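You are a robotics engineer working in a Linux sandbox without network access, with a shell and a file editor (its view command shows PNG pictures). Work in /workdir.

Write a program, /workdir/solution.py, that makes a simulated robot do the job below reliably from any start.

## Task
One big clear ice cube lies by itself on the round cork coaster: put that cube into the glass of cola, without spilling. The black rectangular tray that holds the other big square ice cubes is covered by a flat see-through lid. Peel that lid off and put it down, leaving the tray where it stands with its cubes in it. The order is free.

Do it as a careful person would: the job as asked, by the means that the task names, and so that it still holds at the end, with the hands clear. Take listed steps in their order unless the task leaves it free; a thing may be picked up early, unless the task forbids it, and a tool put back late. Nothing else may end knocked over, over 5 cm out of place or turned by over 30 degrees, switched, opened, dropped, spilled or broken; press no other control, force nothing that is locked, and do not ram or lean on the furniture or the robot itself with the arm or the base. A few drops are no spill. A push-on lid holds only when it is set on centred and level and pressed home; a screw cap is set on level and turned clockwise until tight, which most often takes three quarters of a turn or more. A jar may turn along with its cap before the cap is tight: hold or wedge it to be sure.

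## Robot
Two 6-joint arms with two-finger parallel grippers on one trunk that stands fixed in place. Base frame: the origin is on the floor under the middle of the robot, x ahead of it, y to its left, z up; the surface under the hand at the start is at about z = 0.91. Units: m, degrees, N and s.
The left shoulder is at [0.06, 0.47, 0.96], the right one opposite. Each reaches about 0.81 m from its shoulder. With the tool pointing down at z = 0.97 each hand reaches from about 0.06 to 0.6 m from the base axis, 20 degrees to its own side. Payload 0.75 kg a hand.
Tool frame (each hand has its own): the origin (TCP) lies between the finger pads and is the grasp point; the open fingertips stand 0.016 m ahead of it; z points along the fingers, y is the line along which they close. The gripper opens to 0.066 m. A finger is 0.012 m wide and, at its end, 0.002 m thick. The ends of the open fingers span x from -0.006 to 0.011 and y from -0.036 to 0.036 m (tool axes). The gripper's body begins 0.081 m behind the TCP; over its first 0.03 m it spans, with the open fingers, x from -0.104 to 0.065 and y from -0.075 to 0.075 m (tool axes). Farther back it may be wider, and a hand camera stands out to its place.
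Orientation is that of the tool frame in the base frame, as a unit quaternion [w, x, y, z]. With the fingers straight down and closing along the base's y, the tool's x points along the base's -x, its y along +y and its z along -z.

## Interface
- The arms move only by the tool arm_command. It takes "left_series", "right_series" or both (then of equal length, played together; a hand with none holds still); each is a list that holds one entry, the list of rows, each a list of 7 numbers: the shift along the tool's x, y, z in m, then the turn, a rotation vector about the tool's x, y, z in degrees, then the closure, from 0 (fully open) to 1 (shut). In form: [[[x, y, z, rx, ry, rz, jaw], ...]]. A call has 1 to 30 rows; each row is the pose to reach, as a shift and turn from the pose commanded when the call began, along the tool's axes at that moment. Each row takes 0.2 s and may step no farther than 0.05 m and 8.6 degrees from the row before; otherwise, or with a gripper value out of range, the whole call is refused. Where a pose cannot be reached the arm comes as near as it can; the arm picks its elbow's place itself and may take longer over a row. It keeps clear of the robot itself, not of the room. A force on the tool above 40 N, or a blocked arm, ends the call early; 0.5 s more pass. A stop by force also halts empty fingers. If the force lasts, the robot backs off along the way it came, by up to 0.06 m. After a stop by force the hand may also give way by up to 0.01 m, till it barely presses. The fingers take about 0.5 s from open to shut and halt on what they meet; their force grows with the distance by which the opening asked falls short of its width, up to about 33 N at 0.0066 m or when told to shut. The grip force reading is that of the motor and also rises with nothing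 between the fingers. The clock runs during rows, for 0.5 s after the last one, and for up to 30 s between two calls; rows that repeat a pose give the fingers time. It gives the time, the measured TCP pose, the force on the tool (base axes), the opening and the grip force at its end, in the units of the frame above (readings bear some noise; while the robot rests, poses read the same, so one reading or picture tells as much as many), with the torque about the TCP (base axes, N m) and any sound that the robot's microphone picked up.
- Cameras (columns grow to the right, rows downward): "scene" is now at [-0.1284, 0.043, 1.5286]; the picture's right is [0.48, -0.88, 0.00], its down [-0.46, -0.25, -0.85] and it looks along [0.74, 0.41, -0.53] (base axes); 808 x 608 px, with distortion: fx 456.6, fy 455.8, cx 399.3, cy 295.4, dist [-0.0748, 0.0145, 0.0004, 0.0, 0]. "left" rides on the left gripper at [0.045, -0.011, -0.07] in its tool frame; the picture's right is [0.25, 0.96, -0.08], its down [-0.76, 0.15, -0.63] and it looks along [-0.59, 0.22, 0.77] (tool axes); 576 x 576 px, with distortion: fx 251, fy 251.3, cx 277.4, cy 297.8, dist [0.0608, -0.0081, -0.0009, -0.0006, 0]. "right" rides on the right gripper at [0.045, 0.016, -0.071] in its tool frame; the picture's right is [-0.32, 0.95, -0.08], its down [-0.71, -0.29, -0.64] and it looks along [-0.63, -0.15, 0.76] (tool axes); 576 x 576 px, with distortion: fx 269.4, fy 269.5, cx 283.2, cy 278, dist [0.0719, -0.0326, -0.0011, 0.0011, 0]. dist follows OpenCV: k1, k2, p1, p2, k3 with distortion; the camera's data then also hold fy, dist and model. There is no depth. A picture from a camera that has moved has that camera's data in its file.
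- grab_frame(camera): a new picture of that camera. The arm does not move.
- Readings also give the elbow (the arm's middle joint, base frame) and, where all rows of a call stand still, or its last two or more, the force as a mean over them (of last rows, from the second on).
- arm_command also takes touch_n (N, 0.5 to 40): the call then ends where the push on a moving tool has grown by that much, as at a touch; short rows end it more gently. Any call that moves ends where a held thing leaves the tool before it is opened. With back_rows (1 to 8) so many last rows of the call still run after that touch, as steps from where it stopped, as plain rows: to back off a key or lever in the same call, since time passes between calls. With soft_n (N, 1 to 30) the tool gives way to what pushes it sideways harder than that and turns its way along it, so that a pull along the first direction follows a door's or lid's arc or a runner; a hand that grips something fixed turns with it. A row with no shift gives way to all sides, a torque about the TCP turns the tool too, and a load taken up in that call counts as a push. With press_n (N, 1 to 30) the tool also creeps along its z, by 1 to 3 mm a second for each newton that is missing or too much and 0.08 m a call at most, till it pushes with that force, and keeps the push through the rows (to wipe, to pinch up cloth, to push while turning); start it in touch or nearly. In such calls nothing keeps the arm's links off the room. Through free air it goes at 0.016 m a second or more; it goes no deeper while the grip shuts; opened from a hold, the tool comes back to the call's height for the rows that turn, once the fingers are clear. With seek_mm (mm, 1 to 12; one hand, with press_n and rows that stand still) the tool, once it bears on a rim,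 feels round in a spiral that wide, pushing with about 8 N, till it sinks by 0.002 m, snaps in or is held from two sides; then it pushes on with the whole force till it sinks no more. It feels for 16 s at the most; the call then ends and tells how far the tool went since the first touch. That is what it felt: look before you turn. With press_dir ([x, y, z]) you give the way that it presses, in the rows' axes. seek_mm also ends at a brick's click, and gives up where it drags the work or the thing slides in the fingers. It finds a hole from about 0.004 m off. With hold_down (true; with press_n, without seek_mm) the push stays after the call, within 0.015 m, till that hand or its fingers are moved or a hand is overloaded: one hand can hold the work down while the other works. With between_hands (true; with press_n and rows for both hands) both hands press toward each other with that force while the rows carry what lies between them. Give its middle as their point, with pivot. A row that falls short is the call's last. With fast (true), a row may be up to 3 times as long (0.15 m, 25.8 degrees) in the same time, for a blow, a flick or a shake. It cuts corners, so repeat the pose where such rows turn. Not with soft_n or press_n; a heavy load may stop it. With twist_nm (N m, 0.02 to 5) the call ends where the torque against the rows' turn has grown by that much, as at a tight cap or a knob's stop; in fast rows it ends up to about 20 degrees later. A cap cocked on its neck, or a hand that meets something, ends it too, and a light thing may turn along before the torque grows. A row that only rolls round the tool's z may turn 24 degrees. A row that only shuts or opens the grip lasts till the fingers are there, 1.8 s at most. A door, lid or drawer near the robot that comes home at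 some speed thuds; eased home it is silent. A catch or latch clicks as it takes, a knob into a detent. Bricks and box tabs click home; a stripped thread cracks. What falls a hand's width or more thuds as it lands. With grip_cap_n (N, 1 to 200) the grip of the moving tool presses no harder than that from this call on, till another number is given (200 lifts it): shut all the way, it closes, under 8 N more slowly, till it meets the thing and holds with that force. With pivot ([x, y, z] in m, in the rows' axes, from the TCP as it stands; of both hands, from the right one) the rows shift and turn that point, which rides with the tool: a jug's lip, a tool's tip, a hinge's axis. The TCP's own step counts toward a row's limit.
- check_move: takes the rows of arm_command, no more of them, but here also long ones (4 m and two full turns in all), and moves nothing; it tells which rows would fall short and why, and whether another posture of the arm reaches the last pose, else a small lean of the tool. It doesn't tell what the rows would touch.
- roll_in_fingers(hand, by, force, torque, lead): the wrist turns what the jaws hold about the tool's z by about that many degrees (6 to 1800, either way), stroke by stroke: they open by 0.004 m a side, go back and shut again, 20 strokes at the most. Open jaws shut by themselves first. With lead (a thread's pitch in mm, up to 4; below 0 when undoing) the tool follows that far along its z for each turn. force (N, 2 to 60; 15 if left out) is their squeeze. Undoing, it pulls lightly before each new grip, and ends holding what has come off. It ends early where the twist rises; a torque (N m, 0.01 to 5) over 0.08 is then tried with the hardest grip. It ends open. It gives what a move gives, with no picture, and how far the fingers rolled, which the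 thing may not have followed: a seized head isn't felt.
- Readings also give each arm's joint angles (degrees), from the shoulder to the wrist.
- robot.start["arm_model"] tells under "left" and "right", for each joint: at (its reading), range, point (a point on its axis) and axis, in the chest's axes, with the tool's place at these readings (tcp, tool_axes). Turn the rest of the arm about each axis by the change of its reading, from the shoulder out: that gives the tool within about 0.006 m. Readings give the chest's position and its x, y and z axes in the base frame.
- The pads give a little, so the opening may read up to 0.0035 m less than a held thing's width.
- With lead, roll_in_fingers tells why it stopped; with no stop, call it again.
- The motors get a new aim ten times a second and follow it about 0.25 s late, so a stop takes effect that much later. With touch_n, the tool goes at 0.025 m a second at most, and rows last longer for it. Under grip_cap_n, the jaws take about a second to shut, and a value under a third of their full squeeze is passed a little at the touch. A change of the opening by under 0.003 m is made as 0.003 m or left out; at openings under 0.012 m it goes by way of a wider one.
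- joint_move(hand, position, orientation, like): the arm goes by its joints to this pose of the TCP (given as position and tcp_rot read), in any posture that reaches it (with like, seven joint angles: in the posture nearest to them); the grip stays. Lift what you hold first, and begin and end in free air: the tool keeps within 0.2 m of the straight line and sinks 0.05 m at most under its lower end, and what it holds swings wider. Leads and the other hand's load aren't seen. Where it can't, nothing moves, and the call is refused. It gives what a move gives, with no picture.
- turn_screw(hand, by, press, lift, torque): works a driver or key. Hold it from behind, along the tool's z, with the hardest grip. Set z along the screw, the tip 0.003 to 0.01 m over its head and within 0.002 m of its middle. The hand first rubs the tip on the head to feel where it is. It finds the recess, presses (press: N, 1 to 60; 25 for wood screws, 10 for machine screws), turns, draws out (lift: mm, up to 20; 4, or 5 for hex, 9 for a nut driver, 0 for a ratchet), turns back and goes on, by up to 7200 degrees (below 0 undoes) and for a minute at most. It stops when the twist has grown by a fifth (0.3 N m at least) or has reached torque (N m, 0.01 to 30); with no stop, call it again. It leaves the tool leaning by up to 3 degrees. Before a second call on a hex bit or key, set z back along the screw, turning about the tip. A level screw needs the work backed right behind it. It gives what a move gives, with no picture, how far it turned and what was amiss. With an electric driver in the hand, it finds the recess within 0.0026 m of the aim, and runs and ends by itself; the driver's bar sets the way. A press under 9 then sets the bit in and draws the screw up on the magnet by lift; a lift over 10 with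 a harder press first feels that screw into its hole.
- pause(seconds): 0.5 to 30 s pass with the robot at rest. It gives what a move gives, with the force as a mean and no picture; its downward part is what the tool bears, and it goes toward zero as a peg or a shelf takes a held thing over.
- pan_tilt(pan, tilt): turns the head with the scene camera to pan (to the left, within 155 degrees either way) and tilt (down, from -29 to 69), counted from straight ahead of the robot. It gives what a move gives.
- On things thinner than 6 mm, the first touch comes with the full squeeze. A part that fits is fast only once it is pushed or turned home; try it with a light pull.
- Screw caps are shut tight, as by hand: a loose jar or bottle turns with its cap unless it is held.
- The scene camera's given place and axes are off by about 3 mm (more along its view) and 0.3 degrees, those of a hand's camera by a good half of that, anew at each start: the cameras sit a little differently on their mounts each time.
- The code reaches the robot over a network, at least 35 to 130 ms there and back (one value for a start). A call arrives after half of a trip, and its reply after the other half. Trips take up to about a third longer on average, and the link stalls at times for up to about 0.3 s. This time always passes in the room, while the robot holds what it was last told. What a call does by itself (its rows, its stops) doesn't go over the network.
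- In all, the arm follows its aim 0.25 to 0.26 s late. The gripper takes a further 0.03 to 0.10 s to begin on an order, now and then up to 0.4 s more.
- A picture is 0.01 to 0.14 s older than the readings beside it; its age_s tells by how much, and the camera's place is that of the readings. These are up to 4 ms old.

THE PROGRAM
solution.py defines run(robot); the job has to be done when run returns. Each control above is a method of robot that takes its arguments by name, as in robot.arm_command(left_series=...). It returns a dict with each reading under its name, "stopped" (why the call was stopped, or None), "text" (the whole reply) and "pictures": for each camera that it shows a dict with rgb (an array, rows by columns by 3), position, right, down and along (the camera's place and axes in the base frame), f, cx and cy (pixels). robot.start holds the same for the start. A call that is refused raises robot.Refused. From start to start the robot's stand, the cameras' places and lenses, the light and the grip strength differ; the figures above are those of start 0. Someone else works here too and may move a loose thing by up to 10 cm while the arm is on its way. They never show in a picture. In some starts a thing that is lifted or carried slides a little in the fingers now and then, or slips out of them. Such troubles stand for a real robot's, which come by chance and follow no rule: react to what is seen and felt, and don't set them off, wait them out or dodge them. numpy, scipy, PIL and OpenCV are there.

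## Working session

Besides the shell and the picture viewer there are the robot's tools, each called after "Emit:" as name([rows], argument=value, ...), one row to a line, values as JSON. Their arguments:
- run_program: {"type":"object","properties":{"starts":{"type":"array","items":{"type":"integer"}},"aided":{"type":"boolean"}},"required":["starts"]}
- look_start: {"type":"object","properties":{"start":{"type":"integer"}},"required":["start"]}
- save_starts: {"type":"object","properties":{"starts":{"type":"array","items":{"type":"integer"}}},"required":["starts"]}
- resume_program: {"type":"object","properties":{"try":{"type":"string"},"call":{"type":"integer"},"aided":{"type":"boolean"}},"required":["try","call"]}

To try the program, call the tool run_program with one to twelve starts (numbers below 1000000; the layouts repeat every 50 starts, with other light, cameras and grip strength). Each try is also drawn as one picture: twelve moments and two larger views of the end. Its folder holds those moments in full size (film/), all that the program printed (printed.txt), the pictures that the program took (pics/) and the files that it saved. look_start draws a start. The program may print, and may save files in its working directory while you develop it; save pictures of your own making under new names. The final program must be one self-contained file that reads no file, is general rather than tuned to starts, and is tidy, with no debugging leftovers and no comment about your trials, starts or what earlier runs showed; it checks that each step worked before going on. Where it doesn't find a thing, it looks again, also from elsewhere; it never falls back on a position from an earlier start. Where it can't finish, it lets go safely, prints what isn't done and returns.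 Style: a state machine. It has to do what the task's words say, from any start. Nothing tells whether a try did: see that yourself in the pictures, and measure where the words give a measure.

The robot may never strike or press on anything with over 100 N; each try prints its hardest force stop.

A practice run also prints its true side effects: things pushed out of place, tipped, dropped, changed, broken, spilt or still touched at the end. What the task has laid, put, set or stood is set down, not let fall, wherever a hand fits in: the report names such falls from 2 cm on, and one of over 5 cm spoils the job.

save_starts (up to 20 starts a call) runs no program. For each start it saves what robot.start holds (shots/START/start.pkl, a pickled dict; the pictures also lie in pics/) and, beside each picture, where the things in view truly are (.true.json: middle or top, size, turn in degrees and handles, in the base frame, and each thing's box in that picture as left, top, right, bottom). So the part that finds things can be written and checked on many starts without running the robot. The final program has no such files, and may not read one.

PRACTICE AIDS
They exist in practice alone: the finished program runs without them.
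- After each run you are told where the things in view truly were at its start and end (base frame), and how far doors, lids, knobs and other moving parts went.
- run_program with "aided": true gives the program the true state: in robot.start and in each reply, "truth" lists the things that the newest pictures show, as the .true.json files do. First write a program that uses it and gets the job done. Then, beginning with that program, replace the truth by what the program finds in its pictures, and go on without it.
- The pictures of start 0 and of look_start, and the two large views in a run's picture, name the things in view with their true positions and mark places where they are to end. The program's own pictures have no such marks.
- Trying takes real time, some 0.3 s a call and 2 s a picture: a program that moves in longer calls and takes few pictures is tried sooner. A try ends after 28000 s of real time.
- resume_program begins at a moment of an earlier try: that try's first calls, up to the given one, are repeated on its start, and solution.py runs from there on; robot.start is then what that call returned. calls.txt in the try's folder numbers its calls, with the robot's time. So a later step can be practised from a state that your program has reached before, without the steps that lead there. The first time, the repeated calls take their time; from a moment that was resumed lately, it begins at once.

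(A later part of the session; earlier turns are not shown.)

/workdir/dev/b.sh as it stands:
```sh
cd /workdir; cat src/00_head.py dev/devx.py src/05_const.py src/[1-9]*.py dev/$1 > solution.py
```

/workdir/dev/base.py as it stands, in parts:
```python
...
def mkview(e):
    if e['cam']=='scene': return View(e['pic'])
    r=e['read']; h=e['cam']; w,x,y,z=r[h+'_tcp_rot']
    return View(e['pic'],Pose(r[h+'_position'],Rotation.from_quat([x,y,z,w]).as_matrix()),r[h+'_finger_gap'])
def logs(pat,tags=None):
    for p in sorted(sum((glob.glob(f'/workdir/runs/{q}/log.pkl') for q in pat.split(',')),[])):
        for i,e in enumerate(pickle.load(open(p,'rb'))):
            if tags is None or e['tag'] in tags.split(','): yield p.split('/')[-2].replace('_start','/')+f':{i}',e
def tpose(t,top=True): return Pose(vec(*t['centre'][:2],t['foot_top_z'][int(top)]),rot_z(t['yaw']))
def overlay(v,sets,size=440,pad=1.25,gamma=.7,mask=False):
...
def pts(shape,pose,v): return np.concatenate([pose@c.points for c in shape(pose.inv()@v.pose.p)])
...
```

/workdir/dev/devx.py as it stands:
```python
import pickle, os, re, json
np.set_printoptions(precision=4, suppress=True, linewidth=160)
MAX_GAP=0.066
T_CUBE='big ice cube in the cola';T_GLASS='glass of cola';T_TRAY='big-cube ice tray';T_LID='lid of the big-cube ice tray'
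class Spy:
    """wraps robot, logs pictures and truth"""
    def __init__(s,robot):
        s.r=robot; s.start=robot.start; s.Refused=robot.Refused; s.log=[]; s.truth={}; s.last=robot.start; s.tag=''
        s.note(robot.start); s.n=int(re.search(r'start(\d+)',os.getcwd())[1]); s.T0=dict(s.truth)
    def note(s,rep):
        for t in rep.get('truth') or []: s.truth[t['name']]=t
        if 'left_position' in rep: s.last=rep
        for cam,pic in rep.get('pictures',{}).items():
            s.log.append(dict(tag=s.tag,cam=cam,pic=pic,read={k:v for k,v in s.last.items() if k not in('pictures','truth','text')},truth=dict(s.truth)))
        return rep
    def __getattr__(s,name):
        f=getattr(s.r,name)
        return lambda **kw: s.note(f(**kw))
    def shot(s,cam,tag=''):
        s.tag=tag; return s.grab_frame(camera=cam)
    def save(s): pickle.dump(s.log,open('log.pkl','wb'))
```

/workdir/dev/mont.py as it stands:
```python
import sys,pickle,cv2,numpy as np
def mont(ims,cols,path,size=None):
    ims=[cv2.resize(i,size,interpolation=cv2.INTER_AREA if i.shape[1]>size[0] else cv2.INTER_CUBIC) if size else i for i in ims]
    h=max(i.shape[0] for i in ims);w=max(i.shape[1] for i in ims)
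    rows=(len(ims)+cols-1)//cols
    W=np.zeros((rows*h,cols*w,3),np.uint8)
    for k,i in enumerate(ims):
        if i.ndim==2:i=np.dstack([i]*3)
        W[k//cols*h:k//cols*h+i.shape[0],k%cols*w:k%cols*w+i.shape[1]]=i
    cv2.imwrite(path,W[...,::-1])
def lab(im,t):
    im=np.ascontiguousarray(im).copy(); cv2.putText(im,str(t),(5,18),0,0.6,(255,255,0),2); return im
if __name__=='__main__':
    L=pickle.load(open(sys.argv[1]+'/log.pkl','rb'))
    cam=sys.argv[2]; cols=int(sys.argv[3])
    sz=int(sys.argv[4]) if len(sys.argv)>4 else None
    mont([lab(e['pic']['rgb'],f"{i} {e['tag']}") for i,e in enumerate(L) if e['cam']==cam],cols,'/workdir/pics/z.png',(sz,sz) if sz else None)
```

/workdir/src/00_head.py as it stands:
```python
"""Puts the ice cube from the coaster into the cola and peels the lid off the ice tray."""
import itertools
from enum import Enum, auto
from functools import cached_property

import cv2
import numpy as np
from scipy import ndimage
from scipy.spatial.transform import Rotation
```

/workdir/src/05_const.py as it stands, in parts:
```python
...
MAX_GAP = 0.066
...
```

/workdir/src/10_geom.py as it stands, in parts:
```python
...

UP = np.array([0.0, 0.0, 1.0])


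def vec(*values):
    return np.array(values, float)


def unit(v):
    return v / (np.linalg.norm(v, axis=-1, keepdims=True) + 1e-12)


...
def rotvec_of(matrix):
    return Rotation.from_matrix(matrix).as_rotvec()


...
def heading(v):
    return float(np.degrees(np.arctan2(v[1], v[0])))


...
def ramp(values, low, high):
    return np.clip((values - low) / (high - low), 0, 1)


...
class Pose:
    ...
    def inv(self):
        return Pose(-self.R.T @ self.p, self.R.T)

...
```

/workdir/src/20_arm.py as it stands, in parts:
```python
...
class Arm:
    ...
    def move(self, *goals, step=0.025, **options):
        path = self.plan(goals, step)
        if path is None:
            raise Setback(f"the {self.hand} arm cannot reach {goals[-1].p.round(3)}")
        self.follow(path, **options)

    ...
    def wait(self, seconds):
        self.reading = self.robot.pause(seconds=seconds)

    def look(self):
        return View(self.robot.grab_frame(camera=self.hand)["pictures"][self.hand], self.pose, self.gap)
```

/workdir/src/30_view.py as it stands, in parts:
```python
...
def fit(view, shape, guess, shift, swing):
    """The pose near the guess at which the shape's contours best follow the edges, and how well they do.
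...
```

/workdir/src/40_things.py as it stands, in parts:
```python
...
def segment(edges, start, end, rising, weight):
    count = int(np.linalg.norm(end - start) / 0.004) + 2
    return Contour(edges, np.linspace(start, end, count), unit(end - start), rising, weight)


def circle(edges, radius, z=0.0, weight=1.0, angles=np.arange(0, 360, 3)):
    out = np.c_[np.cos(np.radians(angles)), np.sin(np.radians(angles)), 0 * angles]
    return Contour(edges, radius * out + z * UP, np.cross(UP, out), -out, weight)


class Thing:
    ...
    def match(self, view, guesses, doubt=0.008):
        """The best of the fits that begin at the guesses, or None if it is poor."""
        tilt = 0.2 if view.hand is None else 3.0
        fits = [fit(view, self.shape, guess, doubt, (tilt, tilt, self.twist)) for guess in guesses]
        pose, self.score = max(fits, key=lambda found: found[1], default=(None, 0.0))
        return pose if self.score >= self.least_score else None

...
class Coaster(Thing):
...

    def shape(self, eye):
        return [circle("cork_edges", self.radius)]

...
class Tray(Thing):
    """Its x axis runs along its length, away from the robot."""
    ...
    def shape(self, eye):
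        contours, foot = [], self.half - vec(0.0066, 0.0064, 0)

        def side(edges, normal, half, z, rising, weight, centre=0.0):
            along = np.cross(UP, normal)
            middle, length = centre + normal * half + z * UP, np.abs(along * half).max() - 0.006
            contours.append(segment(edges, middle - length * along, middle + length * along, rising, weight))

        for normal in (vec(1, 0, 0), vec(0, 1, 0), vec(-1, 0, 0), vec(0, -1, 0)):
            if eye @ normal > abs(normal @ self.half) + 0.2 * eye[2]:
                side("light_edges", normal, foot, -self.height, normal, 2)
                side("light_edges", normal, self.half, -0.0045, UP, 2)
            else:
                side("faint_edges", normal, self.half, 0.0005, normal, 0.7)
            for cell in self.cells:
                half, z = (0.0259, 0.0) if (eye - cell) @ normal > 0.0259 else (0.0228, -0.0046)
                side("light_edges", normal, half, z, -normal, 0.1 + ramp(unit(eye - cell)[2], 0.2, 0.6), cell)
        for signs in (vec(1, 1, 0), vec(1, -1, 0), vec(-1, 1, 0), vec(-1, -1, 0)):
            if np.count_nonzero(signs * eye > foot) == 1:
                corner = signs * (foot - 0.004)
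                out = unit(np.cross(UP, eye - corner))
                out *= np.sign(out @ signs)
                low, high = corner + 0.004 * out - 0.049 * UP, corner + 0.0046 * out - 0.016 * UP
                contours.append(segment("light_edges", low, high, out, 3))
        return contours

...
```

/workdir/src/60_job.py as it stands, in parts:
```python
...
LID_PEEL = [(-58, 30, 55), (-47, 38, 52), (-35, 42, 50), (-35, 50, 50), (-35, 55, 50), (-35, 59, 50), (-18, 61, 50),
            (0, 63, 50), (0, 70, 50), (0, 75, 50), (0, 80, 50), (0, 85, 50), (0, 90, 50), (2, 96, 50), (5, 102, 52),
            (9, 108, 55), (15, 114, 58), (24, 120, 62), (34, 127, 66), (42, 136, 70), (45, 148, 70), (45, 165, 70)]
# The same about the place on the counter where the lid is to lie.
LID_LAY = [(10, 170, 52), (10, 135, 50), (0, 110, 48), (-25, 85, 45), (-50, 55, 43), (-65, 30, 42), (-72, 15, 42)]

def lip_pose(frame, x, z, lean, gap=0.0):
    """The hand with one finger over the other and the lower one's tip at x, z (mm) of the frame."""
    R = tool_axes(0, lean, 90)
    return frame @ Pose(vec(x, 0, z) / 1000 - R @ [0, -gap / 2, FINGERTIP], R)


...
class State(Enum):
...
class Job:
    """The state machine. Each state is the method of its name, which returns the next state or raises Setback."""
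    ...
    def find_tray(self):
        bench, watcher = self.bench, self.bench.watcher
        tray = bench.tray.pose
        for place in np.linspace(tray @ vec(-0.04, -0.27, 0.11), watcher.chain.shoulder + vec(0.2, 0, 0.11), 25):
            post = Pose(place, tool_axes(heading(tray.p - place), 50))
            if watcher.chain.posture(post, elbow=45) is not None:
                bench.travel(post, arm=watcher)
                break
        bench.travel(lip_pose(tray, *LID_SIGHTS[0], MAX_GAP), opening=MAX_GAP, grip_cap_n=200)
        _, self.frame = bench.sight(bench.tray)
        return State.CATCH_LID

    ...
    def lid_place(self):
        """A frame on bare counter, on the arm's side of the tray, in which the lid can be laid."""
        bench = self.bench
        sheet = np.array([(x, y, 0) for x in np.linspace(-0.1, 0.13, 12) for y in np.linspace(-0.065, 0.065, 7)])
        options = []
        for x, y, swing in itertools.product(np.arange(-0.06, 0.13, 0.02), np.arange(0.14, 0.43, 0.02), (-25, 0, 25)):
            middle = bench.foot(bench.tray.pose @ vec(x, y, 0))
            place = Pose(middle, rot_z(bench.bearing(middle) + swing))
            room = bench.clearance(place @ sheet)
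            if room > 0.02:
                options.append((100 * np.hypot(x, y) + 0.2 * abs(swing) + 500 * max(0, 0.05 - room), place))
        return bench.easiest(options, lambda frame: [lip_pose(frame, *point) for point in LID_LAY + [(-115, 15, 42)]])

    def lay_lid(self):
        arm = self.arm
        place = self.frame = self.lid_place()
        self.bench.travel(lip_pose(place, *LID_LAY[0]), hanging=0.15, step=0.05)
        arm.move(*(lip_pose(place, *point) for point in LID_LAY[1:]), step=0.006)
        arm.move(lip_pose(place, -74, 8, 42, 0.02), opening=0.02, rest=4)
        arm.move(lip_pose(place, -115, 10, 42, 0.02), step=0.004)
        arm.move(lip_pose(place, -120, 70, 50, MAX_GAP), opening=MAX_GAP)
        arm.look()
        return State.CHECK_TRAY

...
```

View /workdir/runs/028_start253/film.png

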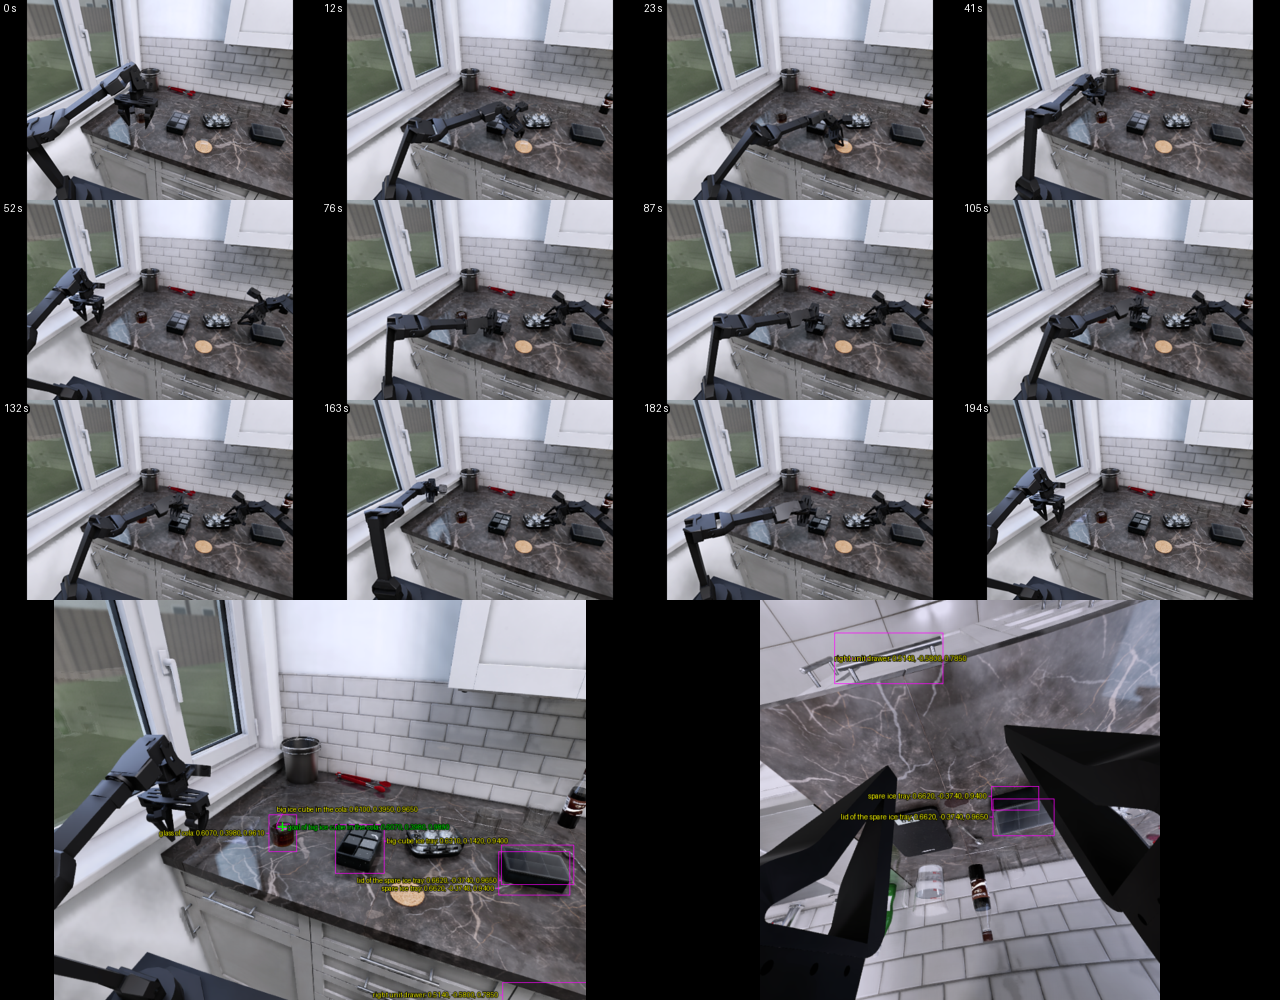

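```bash
cd /workdir && grep -E "peel|lay" runs/028_start265/say.txt | cut -c1-130; cat > dev/t28.py <<'E'
exec(open('/workdir/dev/base.py').read())
ims=[]
for run in sys.argv[1].split(','):
    tray=Tray(); L=[(n,e) for n,e in logs(run,'peel_lid,side') if e['cam']=='right']; rest=None; o=[]
    for k,(n,e) in enumerate(L):
        v=mkview(e); t=e['truth'][T_TRAY]
        if rest is None:
            G=tpose(t); rest=tray.match(v,[G],.012); rest=P=tray.match(v,[rest],.004)
        P,s=fit(v,tray.shape,P,.004,1.5); h=((rest.inv()@P)@[[-.08,0,0],[.08,0,0]])[:,2]*1000
        o.append(f"{s:.2f}:{h[0]:.0f},{h[1]:.0f}/{(t['foot_top_z'][1]-G.p[2])*1000:.0f}")
        if k in(0,8,11): ims.append(lab(overlay(v,[(pts(tray.shape,P,v),(0,255,0))],480,2.2,mask=True),f'{n} {s:.2f}'))
    print(run,*o)
mont(ims,3,Z)
E
python3 dev/t28.py 028_start253,028_start265
```

```text
  84 peel_lid     g2.6 el80 tip -60 1 30 | tray -6 2 -25 y0 t0 [-51 -1] | lid -3 2 20 y0 t0 [-5 44]
  87 peel_lid     g2.6 el74 tip -47 2 41 | tray -6 1 -25 y0 t0 [-51 -1] | lid -3 2 25 y0 t0 [-5 55]
  90 peel_lid     g2.6 el69 tip -34 2 46 | tray -6 1 -25 y0 t0 [-51 0] | lid -3 1 28 y0 t0 [-5 62]
  92 peel_lid     g2.6 el68 tip -36 2 46 | tray -7 1 -25 y0 t0 [-51 -1] | lid -4 1 28 y0 t0 [-5 60]
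  94 peel_lid     g2.6 el67 tip -35 2 52 | tray -6 1 -25 y0 t0 [-51 -1] | lid 17 1 20 y0 t23 [-26 66]
  96 peel_lid     g2.6 el67 tip -35 2 55 | tray -8 1 -25 y0 t0 [-51 -1] | lid 16 1 20 y1 t26 [-28 70]
  99 peel_lid     g2.6 el62 tip -18 2 60 | tray -9 1 -25 y0 t0 [-51 -1] | lid 16 0 22 y1 t26 [-31 76]
 102 peel_lid     g2.6 el56 tip 1 4 62 | tray -9 1 -25 y0 t0 [-51 -1] | lid 18 1 21 y1 t31 [-35 78]
 104 peel_lid     g2.6 el55 tip 1 4 70 | tray -9 1 -25 y0 t0 [-51 -1] | lid 27 1 19 y2 t47 [-48 86]
 106 peel_lid     g2.6 el54 tip 1 4 74 | tray -9 1 -25 y0 t0 [-51 -1] | lid 31 1 19 y2 t51 [-51 90]
 108 peel_lid     g2.6 el53 tip 1 4 74 | tray -9 1 -25 y0 t0 [-51 -1] | lid 31 1 19 y2 t52 [-51 90]
 110 peel_lid     g2.6 el52 tip 0 3 75 | tray -9 1 -25 y0 t0 [-51 -1] | lid 32 1 19 y2 t52 [-51 90]
 112 peel_lid     g2.6 el51 tip -1 2 78 | tray -9 -1 -24 y-1 t1 [-51 2] | lid 34 -2 21 y2 t56 [-51 94]
 114 peel_lid     g2.6 el49 tip 1 0 83 | tray -9 -2 -22 y-1 t2 [-51 7] | lid 37 -4 24 y2 t60 [-49 98]
 116 peel_lid     g2.6 el49 tip 4 0 85 | tray -9 -2 -21 y-1 t3 [-51 8] | lid 39 -4 25 y3 t64 [-50 100]
 118 peel_lid     g2.6 el51 tip 7 -3 88 | tray -9 -3 -20 y-2 t3 [-51 11] | lid 43 -6 27 y4 t67 [-48 104]
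 120 peel_lid     g2.6 el52 tip 13 -4 93 | tray -4 -4 -17 y-3 t5 [-51 17] | lid 47 -7 32 y4 t70 [-44 110]
 127 peel_lid     wait g2.6 el52 tip 13 -4 94 | tray -4 -4 -19 y-3 t4 [-51 13] | lid 48 -8 32 y4 t71 [-44 110]
 134 peel_lid     wait g2.6 el52 tip 13 -4 94 | tray -3 -4 -20 y-3 t3 [-51 10] | lid 48 -8 33 y4 t72 [-43 112]
 136 peel_lid     g2.6 el53 tip 22 -2 102 | tray -2 -3 -25 y-3 t0 [-51 -1] | lid 51 -7 43 y5 t77 [-35 122]
 139 peel_lid     g2.6 el53 tip 31 -1 116 | tray -2 -3 -25 y-2 t0 [-51 -1] | lid 51 -7 60 y5 t81 [-20 138]
 141 peel_lid     g2.7 el53 tip 42 -0 127 | tray -2 -3 -25 y-2 t0 [-51 -1] | lid 61 -7 74 y1 t70 [-6 152]
 144 peel_lid     g2.7 el50 tip 44 -0 144 | tray -2 -3 -25 y-2 t0 [-51 -1] | lid 70 -7 92 y0 t62 [17 166]
 147 peel_lid     g2.7 el45 tip 44 -0 161 | tray -2 -3 -25 y-2 t0 [-51 -1] | lid 69 -9 108 y0 t62 [34 182]
 154 lay_lid      g2.7 el107 tip 3 1 193 | tray -2 -3 -25 y-2 t0 [-51 -1] | lid 28 2 128 y-2 t70 [48 207]
 155 lay_lid      g2.7 el107 tip 9 1 168 | tray -2 -3 -25 y-2 t0 [-51 -1] | lid 32 2 103 y-3 t71 [23 183]
 162 lay_lid      g2.9 el133 tip -68 2 26 | tray -2 -3 -25 y-2 t0 [-51 -1] | lid -3 7 18 y3 t1 [-2 38]
 163 lay_lid      g2.9 el133 tip -71 2 18 | tray -2 -3 -25 y-2 t0 [-51 -1] | lid -6 7 14 y3 t1 [-2 30]
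 165 lay_lid      g19.8 el132 tip -72 1 9 | tray -2 -3 -25 y-2 t0 [-51 -1] | lid 1 7 11 y3 t0 [-2 23]
 168 lay_lid      g19.8 el140 tip -114 1 11 | tray -2 -3 -25 y-2 t0 [-51 -1] | lid -37 5 10 y3 t1 [-2 22]
 170 lay_lid      g65.9 el135 tip -120 1 69 | tray -2 -3 -25 y-2 t0 [-51 -1] | lid -41 5 1 y3 t0 [-2 4]
028_start253 0.57:0,0/0 0.58:-0,0/0 0.56:-1,0/0 0.55:-0,0/0 0.55:-0,0/0 0.50:4,1/6 0.40:4,1/10 0.38:1,2/10 0.31:-0,2/13 0.23:-1,4/30 0.20:0,4/35 0.19:2,4/44 0.22:7,8/42 0.24:15,6/49 0.26:14,5/45 0.58:7,6/0 0.58:8,9/0 0.55:8,9/0 0.61:5,5/0 0.71:-1,-3/0 0.75:-3,-5/0 0.75:-4,-5/0 0.76:-5,-7/0 0.76:-6,-8/0 0.77:-6,-8/0 0.78:-6,-8/0
028_start265 0.58:-0,0/0 0.59:-0,0/0 0.58:-0,-0/0 0.57:-1,0/1 0.57:-1,0/0 0.52:-1,-0/0 0.53:-1,-1/0 0.52:-1,-1/0 0.51:-1,-0/0 0.60:-0,-1/0 0.68:-2,-3/0 0.72:-3,-5/0 0.71:-3,-5/0 0.70:-2,-5/3 0.57:-1,-4/8 0.57:-1,0/9 0.54:0,4/12 0.51:1,11/18 0.51:1,8/14 0.53:1,7/11 0.71:-2,-4/0 0.74:-3,-5/0 0.75:-3,-5/0 0.74:-3,-6/0 0.75:-3,-6/0
```

View /workdir/pics/z.png

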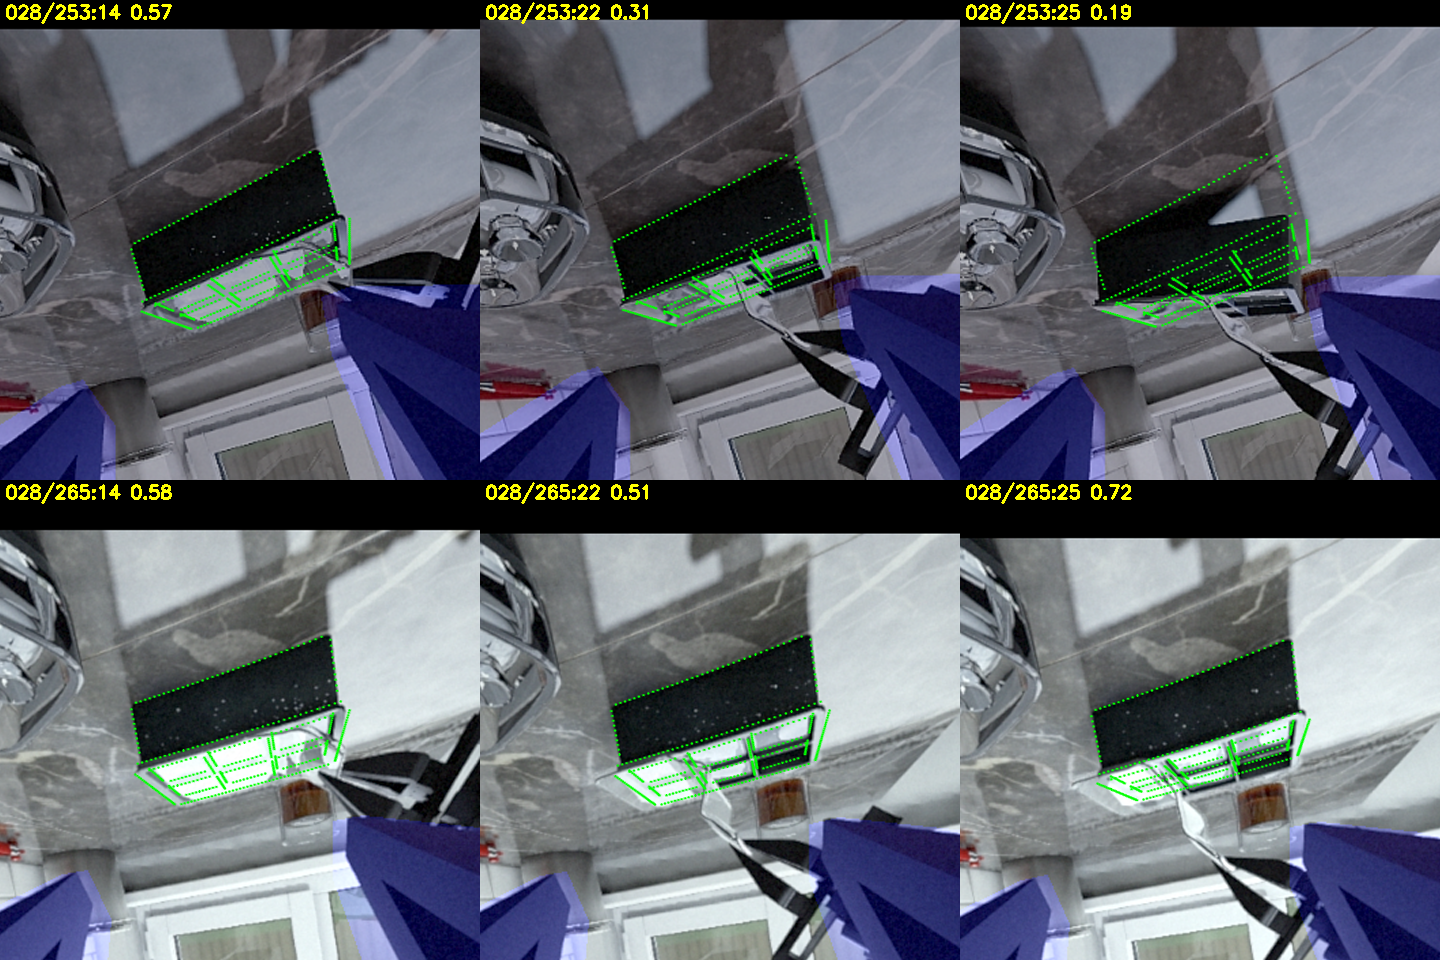

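```bash
cd /workdir && python3 - <<'E'
p='src/40_things.py'; s=open(p).read()
a=s.index("    def shape(self, eye):\n        contours, foot"); b=s.index("        for signs in (vec(1, 1, 0)")
s=s[:a]+'''    def grid(self, eye):
        """The borders of the cells."""
        contours = []
        for normal, cell in itertools.product(SIDES, self.cells):
            half, z = (0.0259, 0.0) if (eye - cell) @ normal > 0.0259 else (0.0228, -0.0046)
            weight = 0.1 + ramp(unit(eye - cell)[2], 0.2, 0.6)
            contours.append(side("light_edges", cell + z * UP, normal, half, -normal, weight))
        return contours

    def shape(self, eye):
        contours, foot = self.grid(eye), self.half - vec(0.0066, 0.0064, 0)
        for normal in SIDES:
            if eye @ normal > abs(normal @ self.half) + 0.2 * eye[2]:
                contours.append(side("light_edges", -self.height * UP, normal, foot, normal, 2))
                contours.append(side("light_edges", -0.0045 * UP, normal, self.half, UP, 2))
            else:
                contours.append(side("faint_edges", 0.0005 * UP, normal, self.half, normal, 0.7))
'''+s[b:]
s=s.replace('''def circle(''','''def side(edges, centre, normal, half, rising, weight):
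    """One side of a level rectangle, without its corners."""
    along = np.cross(UP, normal)
    middle, length = centre + normal * half, np.abs(along * half).max() - 0.006
    return segment(edges, middle - length * along, middle + length * along, rising, weight)


def circle(''',1)
open(p,'w').write(s)
p='src/10_geom.py'; s=open(p).read()
s=s.replace("UP = np.array([0.0, 0.0, 1.0])\n","UP = np.array([0.0, 0.0, 1.0])\nSIDES = np.array([[1.0, 0, 0], [0, 1, 0], [-1, 0, 0], [0, -1, 0]])\n")
open(p,'w').write(s)
E
cat > dev/t28.py <<'E'
exec(open('/workdir/dev/base.py').read())
ims=[]; cam=sys.argv[2]
for run in sys.argv[1].split(','):
    tray=Tray(); L=[(n,e) for n,e in logs(run,'peel_lid,side,peel') if e['cam']==cam]; rest=None; o=[]
    for k,(n,e) in enumerate(L):
        v=mkview(e); t=e['truth'][T_TRAY]
        if rest is None:
            G=tpose(t); rest=fit(v,tray.shape,G,.012,3)[0]; rest=P=fit(v,tray.grid,rest,.004,1.5)[0]
        P,s=fit(v,tray.grid,P,.004,1.5); D=rest.inv()@P
        o.append(f"{s:.2f}:{np.degrees(rotvec_of(D.R))[1]:.1f}/{(t['foot_top_z'][1]-G.p[2])*1000/2.8:.1f}")
        if k in eval(sys.argv[3]): ims.append(lab(overlay(v,[(pts(tray.grid,P,v),(0,255,0))],360,1.5,mask=True),f'{n} {s:.2f}'))
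    print(run,*o)
mont(ims,4,Z)
E
python3 dev/t28.py 028_start253,028_start265,027_start16 right 0, ; python3 dev/t28.py 027_start16,027_start115 left 0,1,2,3
```

```text
028_start253 0.31:0.1/0.0 0.34:0.1/0.0 0.34:0.0/0.0 0.36:0.1/0.0 0.39:0.1/0.0 0.37:1.5/2.1 0.35:3.0/3.6 0.36:3.4/3.6 0.31:3.5/4.6 0.13:-0.1/10.7 0.13:1.3/12.5 0.10:-2.1/15.7 0.10:-3.7/15.0 0.12:-1.7/17.5 0.11:-1.9/16.1 0.43:-0.2/0.0 0.48:0.3/0.0 0.46:0.9/0.0 0.44:1.5/0.0 0.54:1.8/0.0 0.55:2.0/0.0 0.55:2.0/0.0 0.57:2.2/0.0 0.56:2.0/0.0 0.55:2.1/0.0 0.56:2.2/0.0
028_start265 0.27:0.2/0.0 0.33:0.2/0.0 0.33:0.2/0.0 0.32:0.2/0.4 0.33:0.3/0.0 0.36:1.2/0.0 0.38:1.3/0.0 0.39:1.0/0.0 0.38:1.1/0.0 0.44:1.0/0.0 0.44:1.1/0.0 0.43:1.1/0.0 0.44:1.1/0.0 0.42:0.8/1.1 0.40:0.1/2.9 0.40:-0.1/3.2 0.41:-0.9/4.3 0.42:-2.9/6.4 0.46:-2.5/5.0 0.43:-1.9/3.9 0.47:1.2/0.0 0.52:1.5/0.0 0.52:1.6/0.0 0.52:1.6/0.0 0.52:1.7/0.0
027_start16 0.10:2.7/0.0 0.14:-0.5/0.0 0.19:-2.8/0.0 0.20:-3.7/0.0 0.20:-4.0/0.0 0.20:-3.9/0.0 0.21:-4.6/0.0 0.22:-4.6/0.0 0.22:-5.4/0.7 0.23:-6.2/1.8 0.35:-6.1/2.9 0.37:-7.2/4.3 0.37:-7.1/3.9 0.37:-6.6/3.6 0.36:-6.3/3.2 0.36:-6.0/2.9 0.38:-7.3/4.6 0.36:-7.2/4.3 0.37:-6.8/3.9 0.36:-6.5/3.6 0.36:-6.2/3.2 0.36:-5.9/2.9 0.29:-3.1/0.0 0.31:-2.8/0.0 0.31:-2.6/0.0 0.31:-2.7/0.0 0.31:-2.6/0.0 0.31:-2.6/0.0 0.31:-2.5/0.0 0.31:-2.5/0.0
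027_start16 0.24:-0.0/0.0 0.30:0.0/0.0 0.29:-4.8/2.9 0.24:-4.1/0.0 0.05:-4.4/0.0
027_start115 0.22:-0.7/0.0 0.34:2.0/0.0 0.37:3.1/0.0 0.40:3.7/0.0 0.19:3.0/0.0
```

View /workdir/pics/z.png

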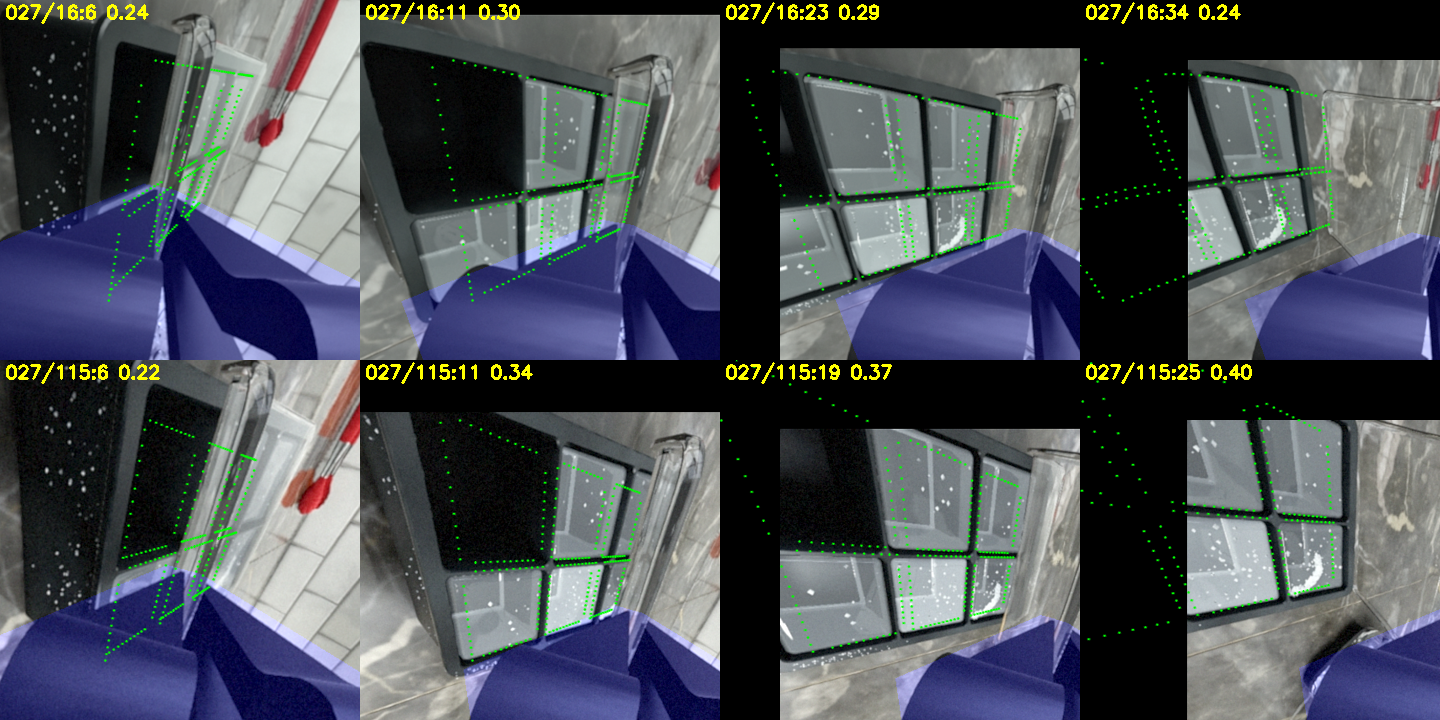

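```bash
cd /workdir && python3 - <<'E'
p='src/60_job.py'; s=open(p).read()
s=s.replace("tray @ vec(-0.04, -0.27, 0.11), watcher.chain.shoulder + vec(0.2, 0, 0.11), 25","tray @ vec(-0.03, -0.23, 0.15), watcher.chain.shoulder + vec(0.25, 0, 0.2), 25").replace("heading(tray.p - place), 50))","heading(tray.p - place), 38))")
s=s.replace("(-65, 30, 42), (-72, 15, 42)]","(-65, 30, 40), (-72, 18, 38)]\nLID_LEAVE = [(-75, 14, 25), (-82, 16, 20), (-100, 50, 20)]")
s=s.replace("LID_LAY + [(-115, 15, 42)]","LID_LAY + LID_LEAVE")
s=s.replace('''        arm.move(lip_pose(place, -74, 8, 42, 0.02), opening=0.02, rest=4)
        arm.move(lip_pose(place, -115, 10, 42, 0.02), step=0.004)
        arm.move(lip_pose(place, -120, 70, 50, MAX_GAP), opening=MAX_GAP)
''','''        arm.move(lip_pose(place, *LID_LAY[-1], 0.024), opening=0.024, step=0.004, rest=3)
        arm.move(*(lip_pose(place, *point, 0.024) for point in LID_LEAVE), step=0.004)
''')
open(p,'w').write(s)
E
cat dev/full.py > dev/x1.py; cat >> dev/x1.py <<'E'
def peel_lid(self):
    arm=self.arm; r=self.robot; top=r.T0[T_TRAY]['foot_top_z'][1]
    arm.look()
    for waypoint in LID_PEEL:
        arm.move(lip_pose(self.frame, *waypoint), step=0.002)
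        for _ in range(15):
            if waypoint[1]<130: arm.look(); self.bench.watcher.look()
            if r.truth[T_TRAY]['foot_top_z'][1]-top<.016: break
            arm.wait(12)
    return State.LAY_LID
Job.peel_lid=peel_lid
_ft=Job.find_tray
def find_tray(self):
    s=_ft(self); self.bench.watcher.look(); return s
Job.find_tray=find_tray
E
sh dev/b.sh x1.py
```

```text
(no output)
```

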